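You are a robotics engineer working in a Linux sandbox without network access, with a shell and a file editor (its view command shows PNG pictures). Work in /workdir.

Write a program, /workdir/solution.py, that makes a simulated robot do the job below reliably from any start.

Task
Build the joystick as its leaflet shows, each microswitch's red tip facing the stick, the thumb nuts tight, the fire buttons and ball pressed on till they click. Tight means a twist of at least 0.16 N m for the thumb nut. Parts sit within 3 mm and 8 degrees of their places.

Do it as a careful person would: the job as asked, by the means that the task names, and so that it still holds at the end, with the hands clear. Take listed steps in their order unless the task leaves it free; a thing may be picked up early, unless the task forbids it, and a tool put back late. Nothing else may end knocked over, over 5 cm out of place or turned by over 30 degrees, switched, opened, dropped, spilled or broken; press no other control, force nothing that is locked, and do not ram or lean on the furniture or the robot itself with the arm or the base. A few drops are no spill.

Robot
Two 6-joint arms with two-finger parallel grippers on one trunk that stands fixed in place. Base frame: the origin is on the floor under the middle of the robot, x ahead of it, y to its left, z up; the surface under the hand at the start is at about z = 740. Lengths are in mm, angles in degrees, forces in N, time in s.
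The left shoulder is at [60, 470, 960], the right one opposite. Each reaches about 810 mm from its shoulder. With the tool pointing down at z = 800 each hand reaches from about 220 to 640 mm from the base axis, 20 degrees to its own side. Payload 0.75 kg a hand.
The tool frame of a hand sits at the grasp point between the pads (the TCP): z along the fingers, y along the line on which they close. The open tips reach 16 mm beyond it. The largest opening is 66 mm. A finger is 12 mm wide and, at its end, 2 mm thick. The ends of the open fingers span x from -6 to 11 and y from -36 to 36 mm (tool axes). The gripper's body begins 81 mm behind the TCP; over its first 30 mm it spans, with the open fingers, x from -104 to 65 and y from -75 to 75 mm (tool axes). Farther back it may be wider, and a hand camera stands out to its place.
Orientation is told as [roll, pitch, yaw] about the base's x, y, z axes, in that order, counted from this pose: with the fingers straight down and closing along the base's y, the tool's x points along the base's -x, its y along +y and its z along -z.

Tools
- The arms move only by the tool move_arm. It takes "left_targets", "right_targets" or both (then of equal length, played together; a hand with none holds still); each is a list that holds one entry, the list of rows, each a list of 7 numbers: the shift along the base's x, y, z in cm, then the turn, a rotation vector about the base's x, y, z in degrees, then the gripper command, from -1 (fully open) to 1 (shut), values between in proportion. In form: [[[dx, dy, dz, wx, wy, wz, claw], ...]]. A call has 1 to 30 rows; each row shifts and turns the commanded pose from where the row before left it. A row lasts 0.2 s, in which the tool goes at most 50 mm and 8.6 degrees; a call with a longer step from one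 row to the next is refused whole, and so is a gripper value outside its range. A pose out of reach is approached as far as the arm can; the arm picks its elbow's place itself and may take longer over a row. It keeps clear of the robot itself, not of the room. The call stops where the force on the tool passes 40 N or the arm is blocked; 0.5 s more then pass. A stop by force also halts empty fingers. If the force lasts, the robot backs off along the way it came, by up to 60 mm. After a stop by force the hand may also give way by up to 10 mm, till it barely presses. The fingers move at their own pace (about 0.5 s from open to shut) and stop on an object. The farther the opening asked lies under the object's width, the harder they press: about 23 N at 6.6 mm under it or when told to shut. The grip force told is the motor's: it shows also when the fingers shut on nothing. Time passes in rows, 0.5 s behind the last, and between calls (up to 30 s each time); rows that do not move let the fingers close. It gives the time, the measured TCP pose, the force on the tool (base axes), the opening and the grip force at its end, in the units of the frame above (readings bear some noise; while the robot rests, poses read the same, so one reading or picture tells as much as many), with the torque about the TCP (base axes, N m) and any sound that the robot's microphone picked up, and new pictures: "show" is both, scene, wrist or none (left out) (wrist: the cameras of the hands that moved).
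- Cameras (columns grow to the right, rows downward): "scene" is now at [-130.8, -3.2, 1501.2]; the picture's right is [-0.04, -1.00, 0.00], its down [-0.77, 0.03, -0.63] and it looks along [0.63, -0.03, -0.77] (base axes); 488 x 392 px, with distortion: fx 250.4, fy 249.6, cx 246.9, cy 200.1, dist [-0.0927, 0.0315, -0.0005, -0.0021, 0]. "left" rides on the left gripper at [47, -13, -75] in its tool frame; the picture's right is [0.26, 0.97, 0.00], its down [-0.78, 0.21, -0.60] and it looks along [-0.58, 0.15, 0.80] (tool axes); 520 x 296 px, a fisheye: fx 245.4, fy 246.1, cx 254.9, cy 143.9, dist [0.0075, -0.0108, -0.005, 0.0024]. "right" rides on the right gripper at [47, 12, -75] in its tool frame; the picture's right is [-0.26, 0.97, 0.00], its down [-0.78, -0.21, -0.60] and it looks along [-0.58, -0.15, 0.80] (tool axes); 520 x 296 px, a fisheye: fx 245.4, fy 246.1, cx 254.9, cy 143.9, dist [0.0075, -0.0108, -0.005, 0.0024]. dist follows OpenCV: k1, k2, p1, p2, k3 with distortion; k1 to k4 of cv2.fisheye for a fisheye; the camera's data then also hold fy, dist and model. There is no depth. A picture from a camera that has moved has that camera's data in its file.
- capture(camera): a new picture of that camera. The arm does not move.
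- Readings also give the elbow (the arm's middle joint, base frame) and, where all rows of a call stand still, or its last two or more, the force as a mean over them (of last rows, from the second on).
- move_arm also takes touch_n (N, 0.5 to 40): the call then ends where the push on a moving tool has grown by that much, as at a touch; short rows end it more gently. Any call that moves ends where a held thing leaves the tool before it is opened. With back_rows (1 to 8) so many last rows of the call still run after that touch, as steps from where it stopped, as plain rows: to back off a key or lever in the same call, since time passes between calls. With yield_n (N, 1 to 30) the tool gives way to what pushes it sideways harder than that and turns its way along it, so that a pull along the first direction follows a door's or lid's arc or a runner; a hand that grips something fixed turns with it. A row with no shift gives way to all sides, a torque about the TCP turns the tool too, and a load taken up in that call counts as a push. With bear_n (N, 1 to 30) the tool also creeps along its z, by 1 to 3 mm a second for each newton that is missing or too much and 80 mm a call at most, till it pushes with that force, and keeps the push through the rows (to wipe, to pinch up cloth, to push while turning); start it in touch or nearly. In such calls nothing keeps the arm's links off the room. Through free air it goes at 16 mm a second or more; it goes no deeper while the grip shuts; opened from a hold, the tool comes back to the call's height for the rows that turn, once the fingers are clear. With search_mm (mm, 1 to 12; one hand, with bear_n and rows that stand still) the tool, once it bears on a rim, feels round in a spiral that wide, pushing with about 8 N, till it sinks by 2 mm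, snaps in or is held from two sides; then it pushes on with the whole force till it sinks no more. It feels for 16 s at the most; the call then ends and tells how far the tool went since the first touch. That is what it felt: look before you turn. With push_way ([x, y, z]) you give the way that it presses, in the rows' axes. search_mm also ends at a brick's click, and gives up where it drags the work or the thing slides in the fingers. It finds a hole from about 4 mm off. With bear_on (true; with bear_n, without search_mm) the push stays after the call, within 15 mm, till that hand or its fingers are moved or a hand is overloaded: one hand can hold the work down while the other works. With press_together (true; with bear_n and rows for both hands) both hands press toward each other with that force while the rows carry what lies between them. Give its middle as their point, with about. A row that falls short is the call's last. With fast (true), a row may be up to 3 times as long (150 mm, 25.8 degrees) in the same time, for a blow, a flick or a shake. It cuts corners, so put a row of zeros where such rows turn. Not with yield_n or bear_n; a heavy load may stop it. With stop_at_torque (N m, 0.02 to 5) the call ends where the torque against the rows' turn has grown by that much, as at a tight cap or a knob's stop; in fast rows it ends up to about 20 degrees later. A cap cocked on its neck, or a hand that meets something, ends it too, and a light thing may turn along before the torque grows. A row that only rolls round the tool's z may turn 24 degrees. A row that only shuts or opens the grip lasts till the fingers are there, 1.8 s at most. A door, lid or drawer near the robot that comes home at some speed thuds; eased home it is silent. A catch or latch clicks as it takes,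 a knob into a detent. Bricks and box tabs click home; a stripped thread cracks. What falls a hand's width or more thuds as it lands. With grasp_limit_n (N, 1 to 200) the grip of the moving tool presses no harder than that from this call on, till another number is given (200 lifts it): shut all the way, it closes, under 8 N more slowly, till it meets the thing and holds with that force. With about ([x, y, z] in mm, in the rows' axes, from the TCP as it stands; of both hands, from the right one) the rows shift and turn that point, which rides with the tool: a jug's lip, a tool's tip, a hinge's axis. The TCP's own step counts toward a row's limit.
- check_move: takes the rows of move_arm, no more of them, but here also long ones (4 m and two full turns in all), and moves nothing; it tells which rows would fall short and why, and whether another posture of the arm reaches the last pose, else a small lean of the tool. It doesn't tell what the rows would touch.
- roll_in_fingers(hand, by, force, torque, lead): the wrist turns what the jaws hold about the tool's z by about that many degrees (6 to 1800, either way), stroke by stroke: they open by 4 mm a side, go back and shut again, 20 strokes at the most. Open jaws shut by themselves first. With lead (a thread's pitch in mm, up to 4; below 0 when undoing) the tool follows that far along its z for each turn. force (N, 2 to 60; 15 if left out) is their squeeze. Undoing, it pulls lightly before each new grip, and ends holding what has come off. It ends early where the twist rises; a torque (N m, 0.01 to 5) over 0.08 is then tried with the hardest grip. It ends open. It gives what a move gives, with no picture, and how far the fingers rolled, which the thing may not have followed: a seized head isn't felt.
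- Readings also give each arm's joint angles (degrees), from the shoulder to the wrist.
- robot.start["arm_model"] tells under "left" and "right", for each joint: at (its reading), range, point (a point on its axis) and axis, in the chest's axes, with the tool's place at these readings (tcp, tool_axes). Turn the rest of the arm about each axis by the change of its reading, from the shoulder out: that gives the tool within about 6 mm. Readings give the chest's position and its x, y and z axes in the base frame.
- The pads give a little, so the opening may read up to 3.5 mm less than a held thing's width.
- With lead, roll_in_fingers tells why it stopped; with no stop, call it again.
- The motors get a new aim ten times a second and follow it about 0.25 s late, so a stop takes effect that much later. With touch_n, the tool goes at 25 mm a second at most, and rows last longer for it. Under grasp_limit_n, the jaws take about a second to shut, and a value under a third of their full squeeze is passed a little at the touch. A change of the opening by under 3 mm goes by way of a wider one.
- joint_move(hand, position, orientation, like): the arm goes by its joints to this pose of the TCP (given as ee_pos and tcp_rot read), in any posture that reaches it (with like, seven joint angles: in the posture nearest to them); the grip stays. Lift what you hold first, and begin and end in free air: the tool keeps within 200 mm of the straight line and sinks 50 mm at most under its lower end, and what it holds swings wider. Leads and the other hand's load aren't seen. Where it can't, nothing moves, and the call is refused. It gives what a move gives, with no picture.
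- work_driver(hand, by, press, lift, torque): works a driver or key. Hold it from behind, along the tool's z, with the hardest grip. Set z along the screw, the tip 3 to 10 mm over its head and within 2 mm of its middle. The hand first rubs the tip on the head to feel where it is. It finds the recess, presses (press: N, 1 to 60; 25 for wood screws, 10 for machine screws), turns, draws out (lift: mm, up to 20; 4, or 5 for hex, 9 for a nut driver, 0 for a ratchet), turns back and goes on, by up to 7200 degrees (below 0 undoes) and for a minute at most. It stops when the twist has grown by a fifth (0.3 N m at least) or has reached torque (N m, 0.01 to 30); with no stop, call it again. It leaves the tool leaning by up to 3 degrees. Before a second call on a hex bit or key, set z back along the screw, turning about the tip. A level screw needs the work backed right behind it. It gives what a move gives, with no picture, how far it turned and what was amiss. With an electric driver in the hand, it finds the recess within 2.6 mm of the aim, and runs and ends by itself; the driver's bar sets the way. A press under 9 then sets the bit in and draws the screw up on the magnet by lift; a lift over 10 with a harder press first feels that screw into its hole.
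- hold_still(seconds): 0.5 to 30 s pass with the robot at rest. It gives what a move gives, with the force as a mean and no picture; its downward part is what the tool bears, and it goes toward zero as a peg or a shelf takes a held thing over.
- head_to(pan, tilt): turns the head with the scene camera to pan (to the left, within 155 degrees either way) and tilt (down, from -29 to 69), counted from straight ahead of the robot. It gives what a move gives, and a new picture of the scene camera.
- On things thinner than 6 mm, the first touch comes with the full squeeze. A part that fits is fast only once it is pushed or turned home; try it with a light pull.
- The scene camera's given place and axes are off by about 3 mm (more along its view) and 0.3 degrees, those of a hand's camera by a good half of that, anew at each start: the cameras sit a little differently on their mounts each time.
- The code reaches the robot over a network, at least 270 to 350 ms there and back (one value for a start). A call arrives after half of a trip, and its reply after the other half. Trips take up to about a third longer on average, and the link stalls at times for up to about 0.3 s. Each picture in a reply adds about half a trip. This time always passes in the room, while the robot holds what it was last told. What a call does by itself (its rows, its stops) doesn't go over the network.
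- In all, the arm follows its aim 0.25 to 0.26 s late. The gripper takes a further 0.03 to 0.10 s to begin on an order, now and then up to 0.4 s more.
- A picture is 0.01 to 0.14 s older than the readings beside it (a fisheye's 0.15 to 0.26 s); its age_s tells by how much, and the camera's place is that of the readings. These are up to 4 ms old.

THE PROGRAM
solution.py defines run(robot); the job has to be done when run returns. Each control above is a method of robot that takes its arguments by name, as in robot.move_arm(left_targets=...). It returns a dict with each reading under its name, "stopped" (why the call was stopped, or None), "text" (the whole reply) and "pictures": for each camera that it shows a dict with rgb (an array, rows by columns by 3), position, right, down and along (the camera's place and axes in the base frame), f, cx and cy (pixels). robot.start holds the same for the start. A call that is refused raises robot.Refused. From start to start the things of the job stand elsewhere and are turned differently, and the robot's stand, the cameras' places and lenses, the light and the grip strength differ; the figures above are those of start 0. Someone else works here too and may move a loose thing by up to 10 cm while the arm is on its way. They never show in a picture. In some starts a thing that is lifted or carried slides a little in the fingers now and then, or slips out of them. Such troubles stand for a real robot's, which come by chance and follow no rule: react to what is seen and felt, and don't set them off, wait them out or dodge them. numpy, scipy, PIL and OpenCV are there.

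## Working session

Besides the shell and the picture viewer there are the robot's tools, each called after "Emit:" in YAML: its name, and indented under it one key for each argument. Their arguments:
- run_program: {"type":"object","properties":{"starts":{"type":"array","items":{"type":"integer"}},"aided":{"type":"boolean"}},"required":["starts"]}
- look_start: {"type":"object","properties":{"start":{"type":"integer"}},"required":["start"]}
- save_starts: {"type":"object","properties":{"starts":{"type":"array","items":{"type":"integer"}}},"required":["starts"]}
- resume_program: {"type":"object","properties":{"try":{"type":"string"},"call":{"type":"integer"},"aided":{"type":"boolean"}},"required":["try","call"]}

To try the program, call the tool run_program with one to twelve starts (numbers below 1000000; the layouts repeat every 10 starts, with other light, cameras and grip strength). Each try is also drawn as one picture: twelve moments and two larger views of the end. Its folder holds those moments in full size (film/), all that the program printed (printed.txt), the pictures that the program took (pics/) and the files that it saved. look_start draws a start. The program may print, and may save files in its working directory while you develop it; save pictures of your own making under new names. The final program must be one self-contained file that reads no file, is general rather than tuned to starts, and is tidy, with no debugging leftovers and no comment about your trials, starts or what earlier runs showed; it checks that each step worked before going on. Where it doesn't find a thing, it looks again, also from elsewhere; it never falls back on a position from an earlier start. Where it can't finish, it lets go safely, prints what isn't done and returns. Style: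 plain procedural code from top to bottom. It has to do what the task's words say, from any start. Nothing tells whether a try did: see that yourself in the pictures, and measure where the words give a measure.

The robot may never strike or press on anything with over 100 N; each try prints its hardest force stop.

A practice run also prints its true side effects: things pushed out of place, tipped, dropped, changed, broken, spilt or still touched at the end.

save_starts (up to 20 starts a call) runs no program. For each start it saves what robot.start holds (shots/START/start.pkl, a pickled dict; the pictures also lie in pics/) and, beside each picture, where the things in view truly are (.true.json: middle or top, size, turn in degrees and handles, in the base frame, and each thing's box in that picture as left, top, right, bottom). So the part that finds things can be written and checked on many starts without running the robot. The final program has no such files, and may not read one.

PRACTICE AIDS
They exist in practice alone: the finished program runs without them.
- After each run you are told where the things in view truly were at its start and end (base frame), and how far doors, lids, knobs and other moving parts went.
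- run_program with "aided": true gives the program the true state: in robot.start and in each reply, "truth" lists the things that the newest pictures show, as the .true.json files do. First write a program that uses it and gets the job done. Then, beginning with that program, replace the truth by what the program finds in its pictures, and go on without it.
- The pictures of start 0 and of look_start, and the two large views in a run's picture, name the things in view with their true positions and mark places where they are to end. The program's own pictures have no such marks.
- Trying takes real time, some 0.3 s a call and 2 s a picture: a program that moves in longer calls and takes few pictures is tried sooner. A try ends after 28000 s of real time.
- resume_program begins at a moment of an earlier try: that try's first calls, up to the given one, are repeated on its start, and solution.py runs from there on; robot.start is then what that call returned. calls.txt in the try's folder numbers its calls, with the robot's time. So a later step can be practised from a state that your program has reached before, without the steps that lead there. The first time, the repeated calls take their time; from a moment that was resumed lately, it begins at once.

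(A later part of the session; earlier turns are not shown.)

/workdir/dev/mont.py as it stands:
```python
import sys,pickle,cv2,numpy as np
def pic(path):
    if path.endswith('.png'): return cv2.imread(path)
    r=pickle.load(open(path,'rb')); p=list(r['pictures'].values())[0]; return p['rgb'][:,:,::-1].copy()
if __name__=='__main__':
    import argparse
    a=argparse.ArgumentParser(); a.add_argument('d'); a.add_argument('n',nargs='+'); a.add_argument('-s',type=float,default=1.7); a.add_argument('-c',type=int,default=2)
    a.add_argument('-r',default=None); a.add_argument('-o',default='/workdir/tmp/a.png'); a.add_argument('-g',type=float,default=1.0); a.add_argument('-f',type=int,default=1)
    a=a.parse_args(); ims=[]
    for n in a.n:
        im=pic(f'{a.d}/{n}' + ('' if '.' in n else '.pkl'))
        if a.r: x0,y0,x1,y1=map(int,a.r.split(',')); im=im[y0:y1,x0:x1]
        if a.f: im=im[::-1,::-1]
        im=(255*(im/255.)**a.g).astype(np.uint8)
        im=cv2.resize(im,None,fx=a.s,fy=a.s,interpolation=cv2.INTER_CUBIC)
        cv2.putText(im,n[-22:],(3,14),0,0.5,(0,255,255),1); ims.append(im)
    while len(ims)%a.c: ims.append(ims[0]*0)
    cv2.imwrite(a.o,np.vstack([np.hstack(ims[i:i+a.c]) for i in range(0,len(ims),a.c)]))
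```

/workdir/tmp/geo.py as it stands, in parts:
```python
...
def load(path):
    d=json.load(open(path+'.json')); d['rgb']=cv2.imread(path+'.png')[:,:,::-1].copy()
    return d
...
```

View /workdir/tmp/a.png

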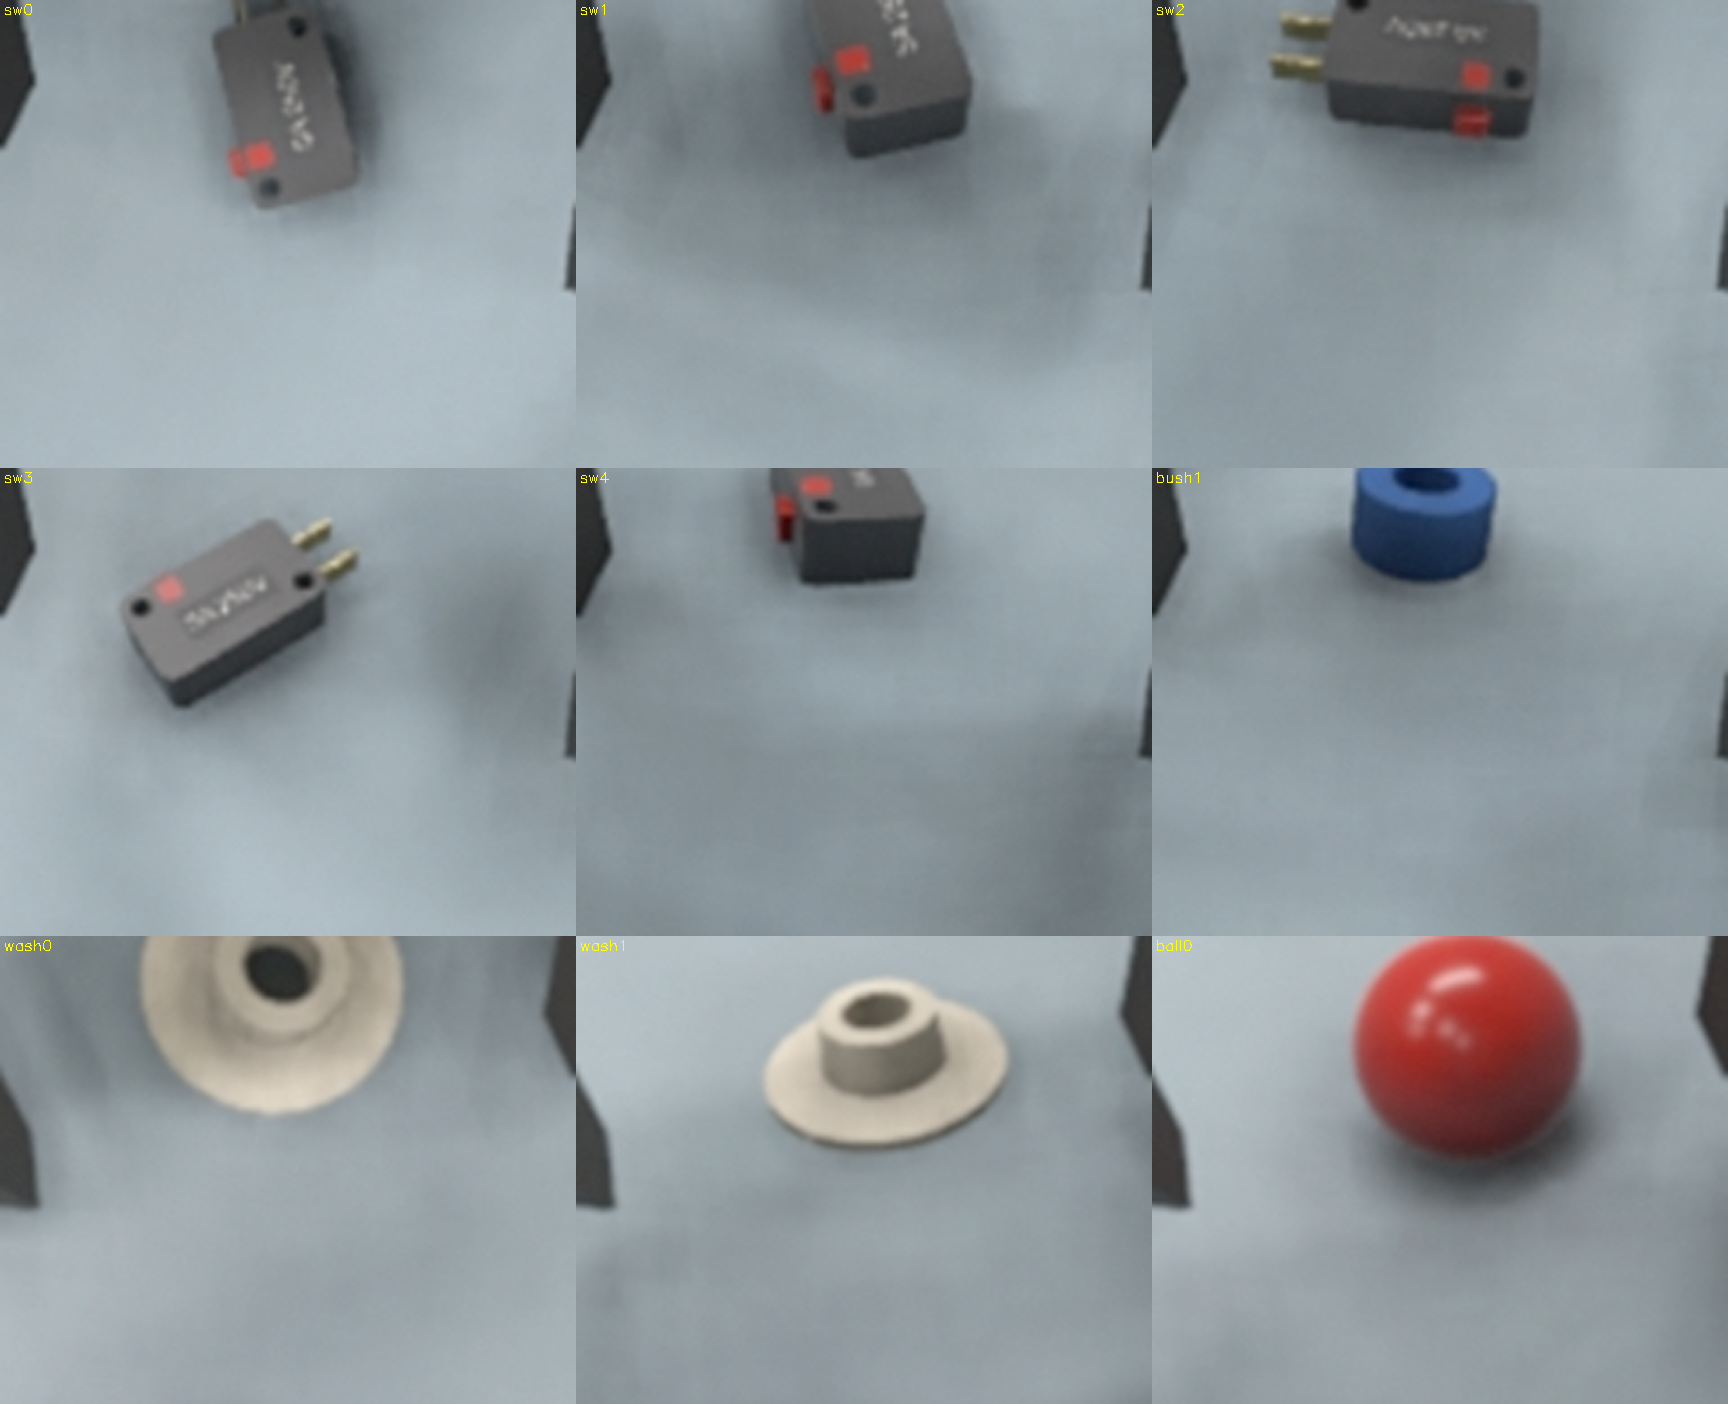

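View /workdir/tmp/b.png

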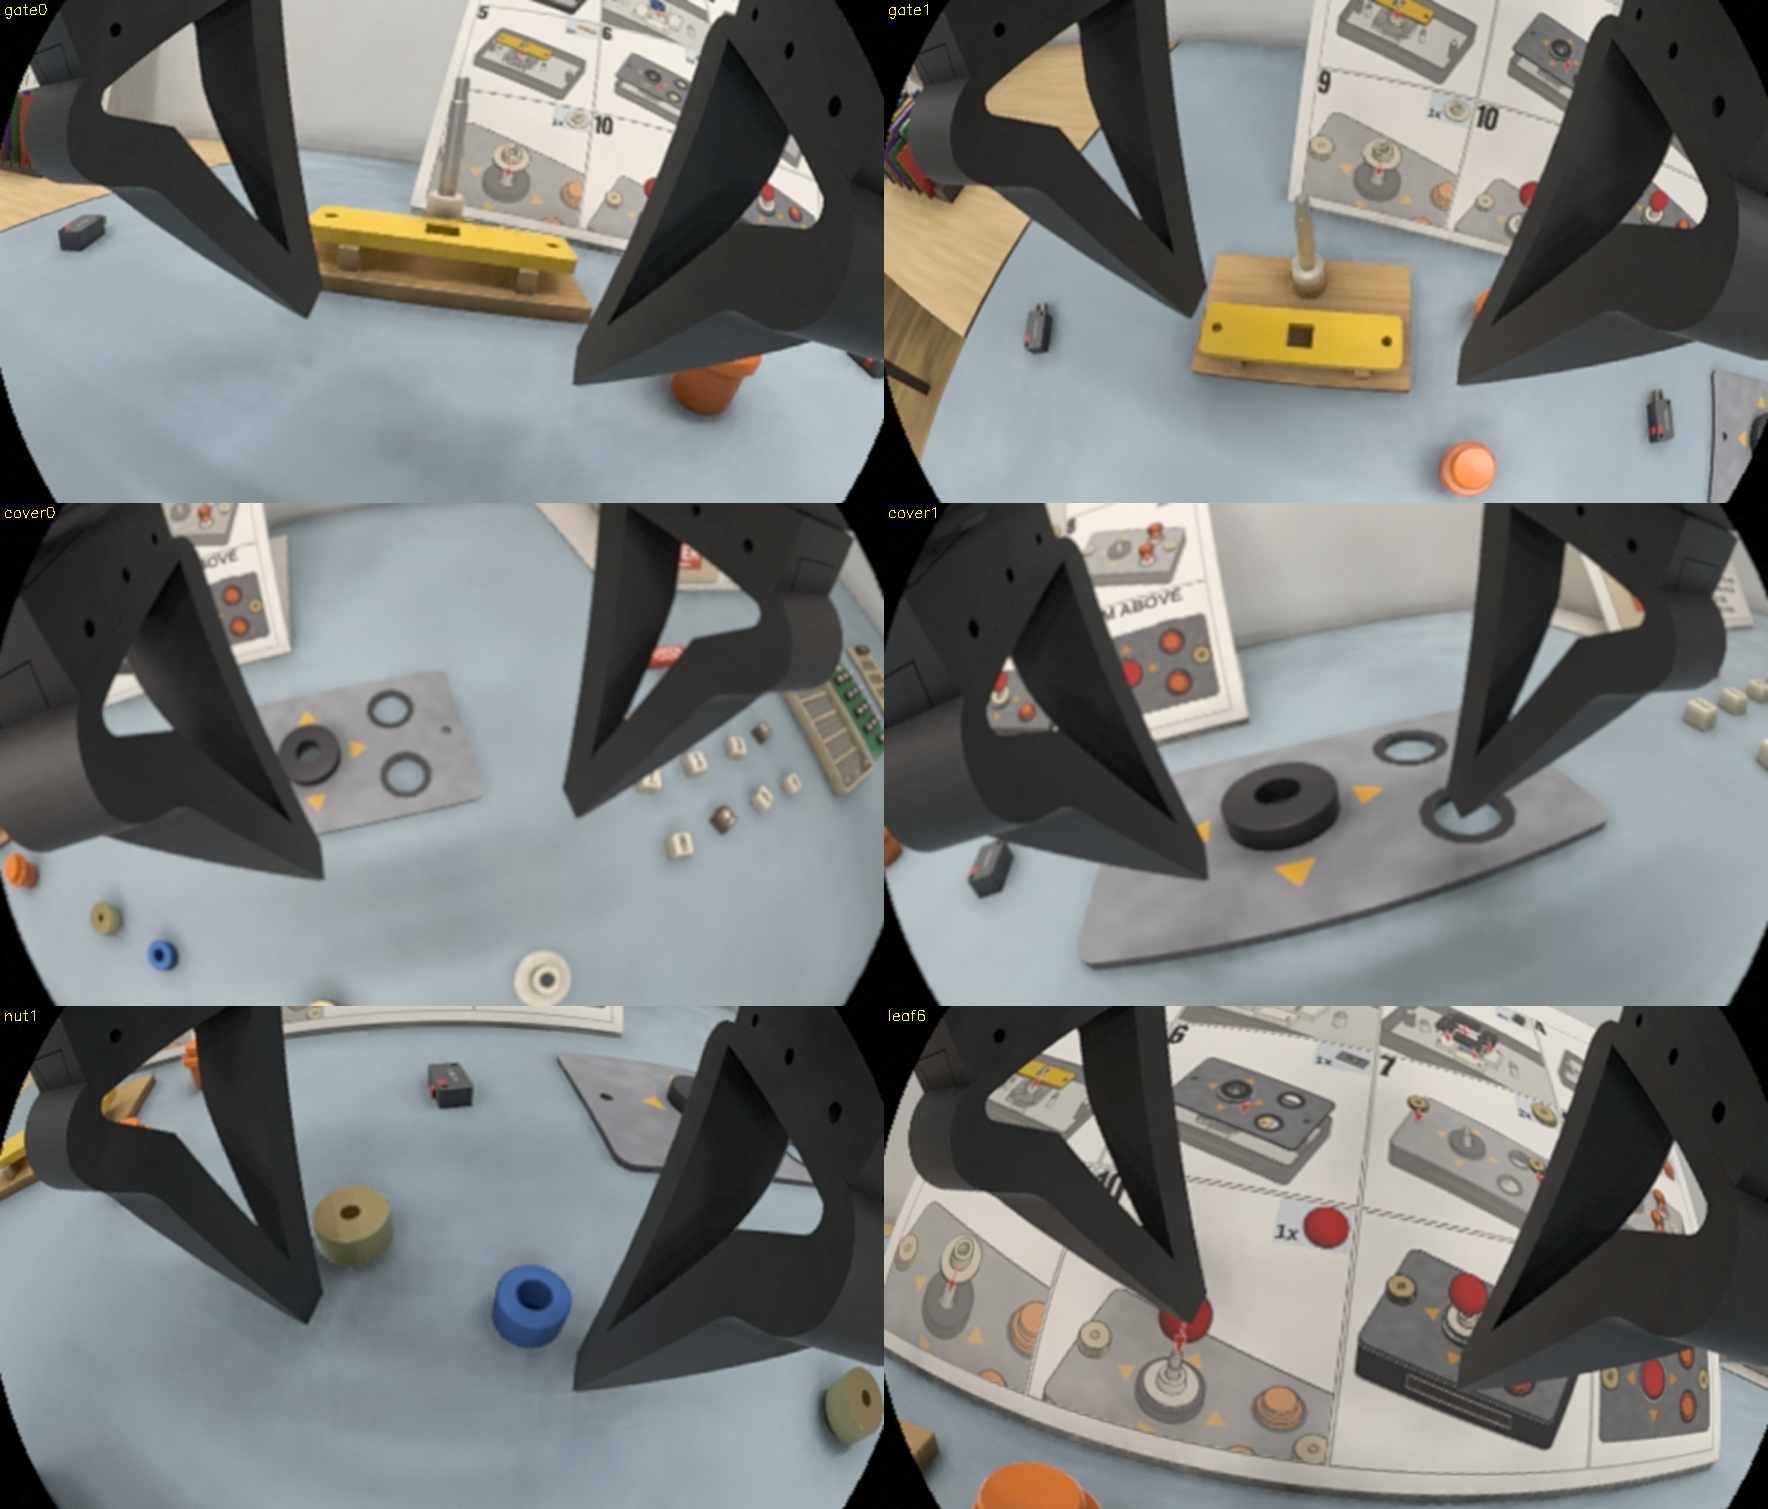

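```bash
cd /workdir
python3 dev/mont.py runs/004_start0 case3 case2 -r 190,30,410,200 -s 4.2 -c 2 -g 0.9 -f 0 -o tmp/a1.png;  python3 dev/mont.py runs/004_start0 case4 case5 -r 160,0,380,200 -s 4.2 -c 2 -g 0.9 -f 0 -o tmp/a2.png; python3 -c "
import cv2,numpy as np
cv2.imwrite('tmp/a.png',np.vstack([cv2.imread('tmp/a1.png'),cv2.imread('tmp/a2.png')]))"
```

```text
(no output)
```

View /workdir/tmp/a.png

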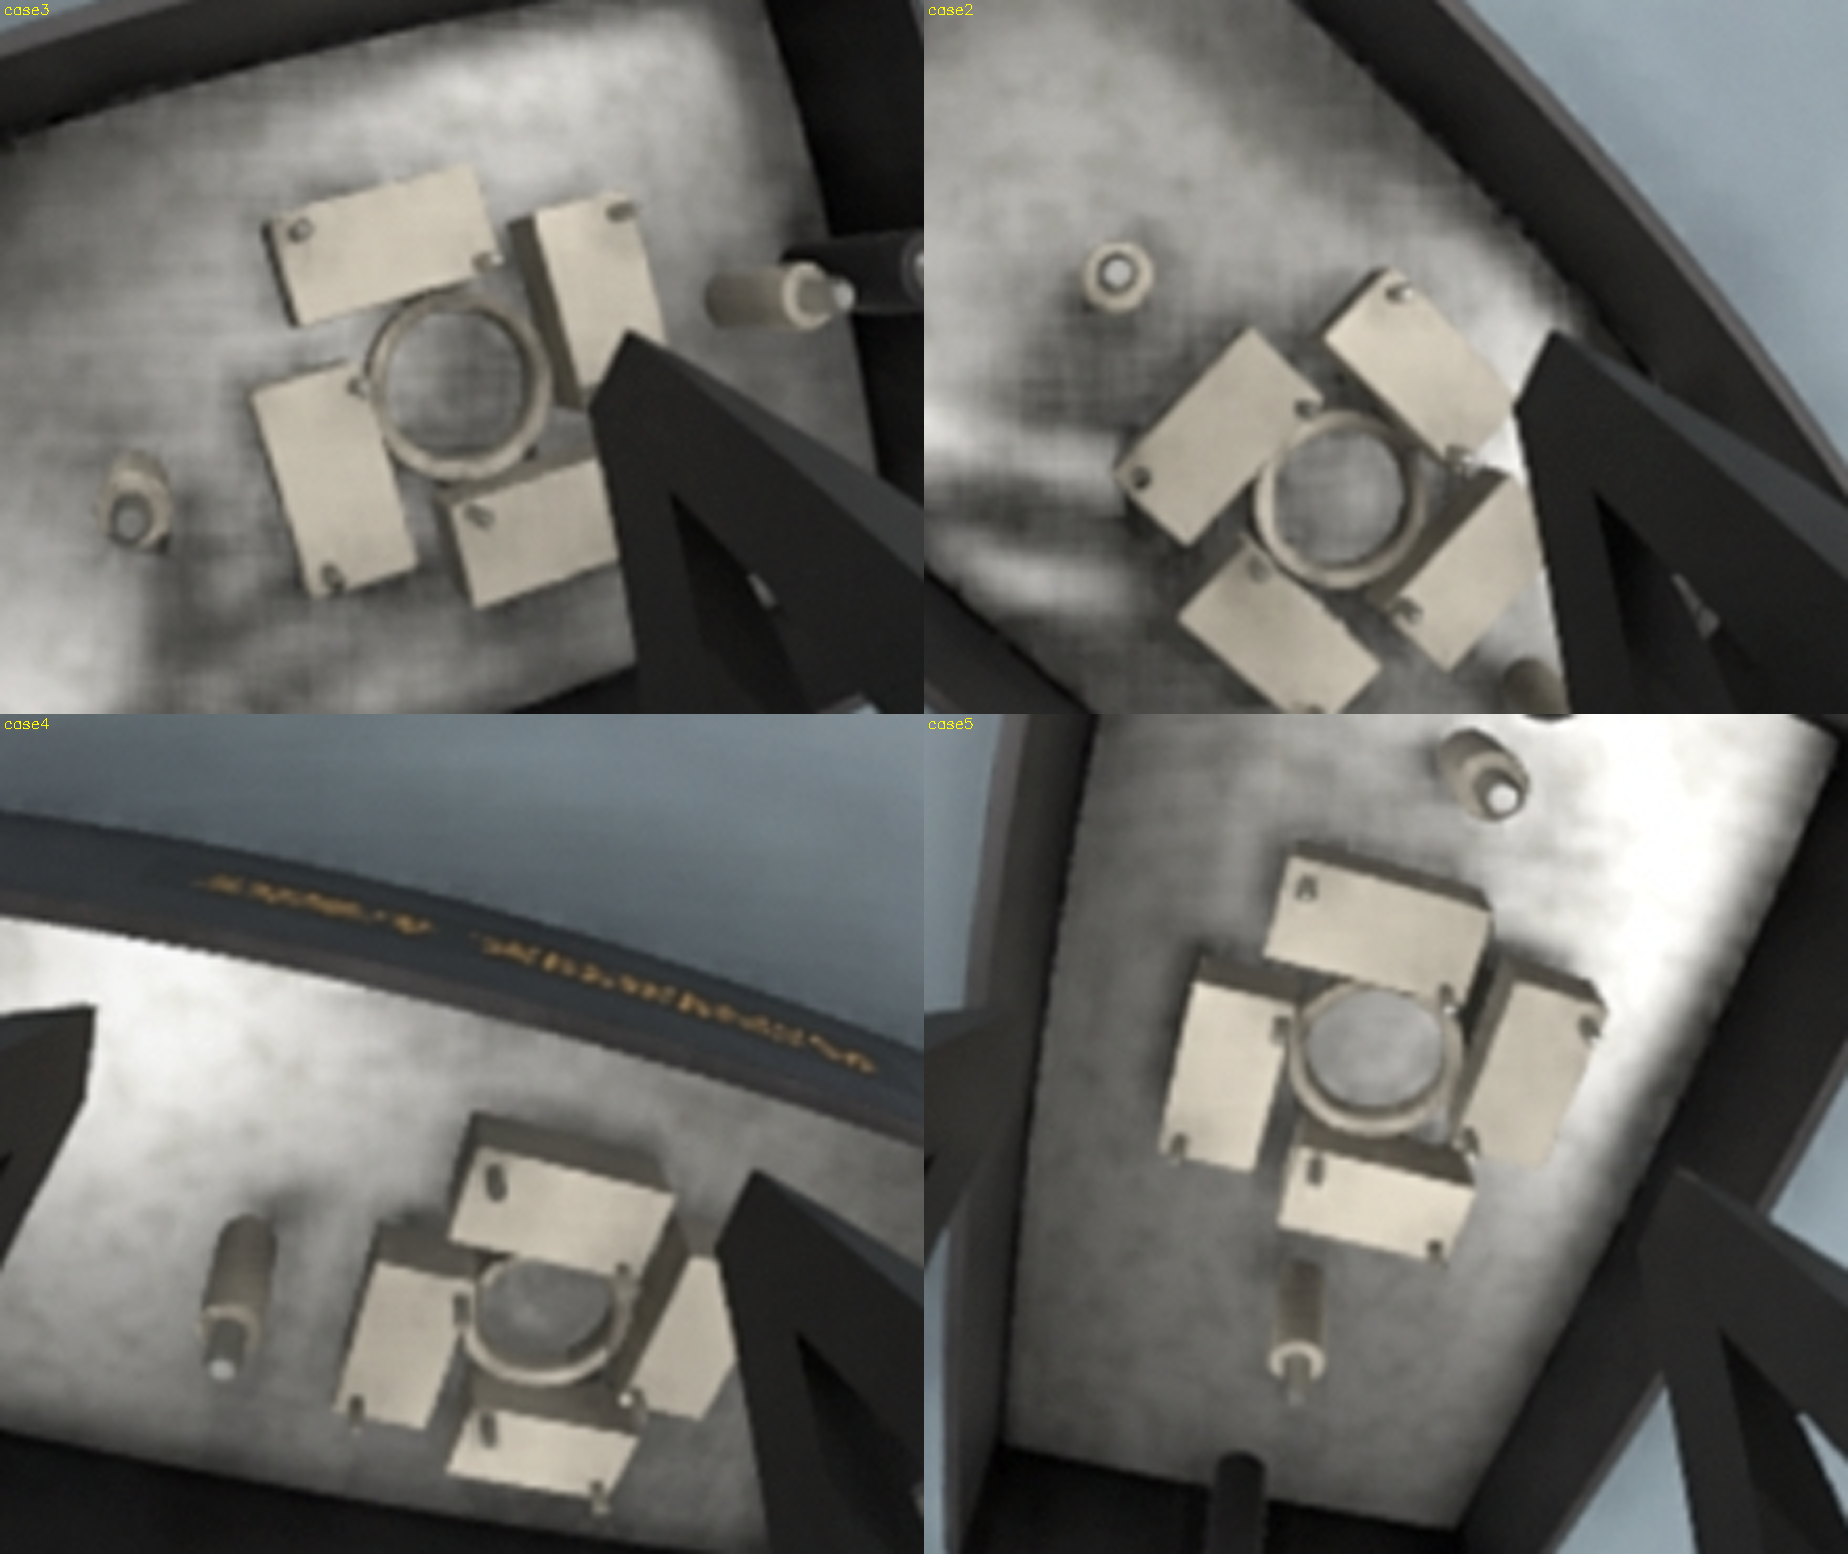

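```bash
cd /workdir; cat > dev/vis0.py <<'E'
import numpy as np, cv2, pickle
from scipy.spatial.transform import Rotation as Rot
from scipy.optimize import least_squares
def pic(path,cam=None):
    r=pickle.load(open(path,'rb')); return r['pictures'][cam] if cam else list(r['pictures'].values())[0]
def campose(p):
    T=np.eye(4); M=np.array([p['right'],p['down'],p['along']]).T; u,s,v=np.linalg.svd(M); T[:3,:3]=u@v; T[:3,3]=p['position']; return T
def proj(p,X):
    x,y,z=X[...,0],X[...,1],X[...,2]; k=p['dist']
    r=np.hypot(x,y)+1e-9; t=np.arctan2(r,z); t2=t*t
    s=t*(1+t2*(k[0]+t2*(k[1]+t2*(k[2]+t2*k[3]))))/r
    return np.stack([p['f']*s*x+p['cx'],p['fy']*s*y+p['cy']],-1)
def tf(T,X): return np.asarray(X)@T[:3,:3].T+T[:3,3]
def tw(v):
    T=np.eye(4); T[:3,:3]=Rot.from_rotvec(v[3:],degrees=True).as_matrix(); T[:3,3]=v[:3]; return T
def ortho(p,T,z,ext,res):
    xs=np.arange(ext[0],ext[1],res); ys=np.arange(ext[3],ext[2],-res)
    X,Y=np.meshgrid(xs,ys); uv=proj(p,tf(T,np.stack([X,Y,0*X+z],-1))).astype(np.float32)
    return cv2.remap(p['rgb'][:,:,::-1].copy(),uv[...,0],uv[...,1],cv2.INTER_CUBIC)
E
cat > dev/m1.py <<'E'
from vis0 import *
D='/workdir/runs/004_start0/'
def z(o,off,uv): return [o[0]+(uv[0]-off[0]+.5)/4.2-.5,o[1]+(uv[1]-off[1]+.5)/4.2-.5]
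def f(off,uv): return [519-((uv[0]-off[0]+.5)/1.7-.5),295-((uv[1]-off[1]+.5)/1.7-.5)]
obs={'case3':[((190,30),(0,0)),{(0,'bc'):(250,395),(0,'ad'):(415,565),(0,'bd'):(312,600),(3,'ad'):(297,325),(3,'bd'):(272,217),(3,'bc'):(472,165),(2,'ad'):(530,212),(1,'ac'):(448,503),(1,'bc'):(477,607),('pil',1):(135,515),('pil',-1):(805,295)},(884,503),{('fl',1,1):(1488,592),('fl',-1,-1):(1140,967),('st',-1):(1052,847),('rim',1,1):(1520,530)}],
'case2':[((190,30),(924,0)),{(0,'bc'):(1253,328),(0,'bd'):(1113,468),(0,'ad'):(1187,545),(3,'ad'):(1325,333),(1,'bc'):(1178,617),(1,'ad'):(1381,665),(2,'bc'):(1450,671),(2,'ad'):(1507,480),('pil',1):(1117,275)},(0,503),{('fl',-1,1):(366,570),('st',1):(614,965),('rim',-1,1):(352,513)}],
'case4':[((160,0),(0,714)),{(3,'ad'):(450,1240),(3,'bd'):(470,1148),(3,'bc'):(676,1195),(0,'bd'):(333,1410),(0,'ad'):(420,1430),(0,'bc'):(373,1260),(1,'bc'):(447,1473),(1,'ad'):(637,1438),(2,'bc'):(700,1420),('pil',1):(230,1325)},(0,1006),{('rim',-1,-1):(135,1298),('rim',1,-1):(722,1445),('bot',1,-1):(650,1474)}],
'case5':[((160,0),(924,714)),{(2,'ac'):(1265,955),(2,'bc'):(1288,857),(2,'bd'):(1492,912),(1,'bd'):(1607,1015),(1,'bc'):(1540,1170),(0,'bc'):(1280,1225),(0,'ad'):(1476,1185),(0,'bd'):(1445,1265),(3,'bc'):(1197,985),(3,'ad'):(1252,1170),(3,'bd'):(1158,1153),('pil',1):(1297,1362)},(884,1006),{('fl',1,1):(1280,1180),('fl',1,-1):(1460,1212),('st',1):(1374,1137),('rim',1,1):(1274,1125),('rim',1,-1):(1490,1160)}]}
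P=dict(sx=-25,a=12,b=28,c=-8,d=20,hp=15,px=46,hq=25,fz=4,fx=89,fy=52,H=36,qx=82)
names=list(P)
def pt(k,P):
    if k[0]=='pil': return [P['sx']+k[1]*P['px'],0,P['hq']]
    if k[0]=='fl': return [k[1]*P['fx'],k[2]*P['fy'],P['fz']]
    if k[0]=='rim': return [k[1]*92,k[2]*55,P['H']]
    if k[0]=='bot': return [k[1]*91,k[2]*54,0]
    if k[0]=='st': return [k[1]*P['qx'],0,51]
    x,y=P[k[1][0]],P[k[1][1]]
    for i in range(k[0]): x,y=-y,x
    return [P['sx']+x,y,P['hp']]
W=tw([365,152,740,0,0,-120])
pics={n:pic(D+n+'.pkl') for n in obs}
T0={n:np.linalg.inv(campose(pics[n]))@W for n in obs}
def res(v):
    Q=dict(zip(names,v)); out=[]
    for i,(n,o) in enumerate(obs.items()):
        T=T0[n]@tw(v[len(names)+6*i:][:6])
        for k,uv in o[1].items(): out+=list(proj(pics[n],tf(T,pt(k,Q)))-z(*o[0],uv))
        for k,uv in o[3].items(): out+=list(.5*(proj(pics[n],tf(T,pt(k,Q)))-f(o[2],uv)))
    return np.array(out)
s=least_squares(res,list(P.values())+[0]*24)
print({k:round(v,2) for k,v in zip(names,s.x)}); print(s.x[len(names):].reshape(-1,6).round(1)); print(np.abs(s.fun).max(),s.fun.std())
E
cd dev; python3 m1.py
```

```text
{'sx': np.float64(-15.41), 'a': np.float64(13.82), 'b': np.float64(29.61), 'c': np.float64(-4.17), 'd': np.float64(19.57), 'hp': np.float64(23.59), 'px': np.float64(47.05), 'hq': np.float64(35.04), 'fz': np.float64(14.21), 'fx': np.float64(81.17), 'fy': np.float64(48.95), 'H': np.float64(41.46), 'qx': np.float64(83.83)}
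[[ -7.3  -2.7   1.3  -5.2  -3.9  -1.5]
 [ -8.3  -5.7  -2.8  -5.7   2.4  -2. ]
 [ -8.9  -5.2  -3.2  -3.9   0.3  -0.9]
 [ 10.3   2.7 -24.9   5.2 -18.9   0.9]]
47.118798930719464 7.089876905971235
```

```bash
cd /workdir/dev; cat >> m1.py <<'E'
i=0
for n,o in obs.items():
    print(n,[(k,s.fun[2*(i+j):2*(i+j)+2].round(0).tolist()) for j,k in enumerate(list(o[1])+list(o[3])) if np.abs(s.fun[2*(i+j):2*(i+j)+2]).max()>1.5]); i+=len(o[1])+len(o[3])
pickle.dump({n:T0[n]@tw(s.x[len(names)+6*i:][:6]) for i,n in enumerate(obs)},open('../tmp/T.pkl','wb'))
E
sed -i "s/+\[0\]\*24)/+[0]*24,loss='soft_l1',f_scale=0.5)/; s/round(v,2) for/round(float(v),2) for/" m1.py; python3 m1.py
```

```text
{'sx': -18.8, 'a': 14.14, 'b': 28.68, 'c': -7.72, 'd': 20.04, 'hp': 23.59, 'px': 46.42, 'hq': 34.1, 'fz': 12.56, 'fx': 86.62, 'fy': 49.71, 'H': 44.32, 'qx': 81.88}
[[-6.5 -0.7 -1.  -1.9  1.2  0.2]
 [-5.1 -4.7 -3.7 -3.3  2.7 -0.6]
 [-6.3 -3.4 -4.6 -1.4  1.3  0.1]
 [-3.5 -0.7 -5.8 -1.4  0.  -0.1]]
48.26036136870374 7.9405627538363595
case3 []
case2 [((2, 'ad'), [2.0, -1.0])]
case4 [((3, 'bd'), [2.0, -0.0])]
case5 [((2, 'ac'), [46.0, 12.0]), ((2, 'bc'), [48.0, 13.0]), ((2, 'bd'), [-48.0, -13.0])]
```

```bash
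cd /workdir/dev; sed -i "s/{(2,'ac'):(1265,955),(2,'bc'):(1288,857),(2,'bd'):(1492,912)/{(2,'ad'):(1265,955),(2,'bd'):(1288,857),(2,'bc'):(1492,912)/" m1.py; python3 m1.py; python3 - <<'E'
from vis0 import *
T=pickle.load(open('../tmp/T.pkl','rb'))
ims=[]
for n,z in [('case3',20),('case2',20)]:
    im=ortho(pic(f'/workdir/runs/004_start0/{n}.pkl'),T[n],z,(-100,100,-62,62),0.22)
    ims.append((255*(im/255.)**.6).astype(np.uint8))
cv2.imwrite('../tmp/a.png',np.hstack(ims))
E
```

```text
{'sx': -18.9, 'a': 14.14, 'b': 28.65, 'c': -7.81, 'd': 20.09, 'hp': 23.5, 'px': 46.42, 'hq': 33.98, 'fz': 13.05, 'fx': 86.41, 'fy': 49.53, 'H': 44.39, 'qx': 81.81}
[[-6.4 -0.7 -0.9 -1.8  1.3  0.2]
 [-5.  -4.7 -3.7 -3.3  2.7 -0.6]
 [-6.2 -3.3 -4.6 -1.4  1.4  0.2]
 [-4.2 -0.9 -4.7 -1.4  0.7 -0.1]]
1.6561406702090835 0.5452930940818375
case3 []
case2 [((2, 'ad'), [2.0, -2.0])]
case4 []
case5 []
```

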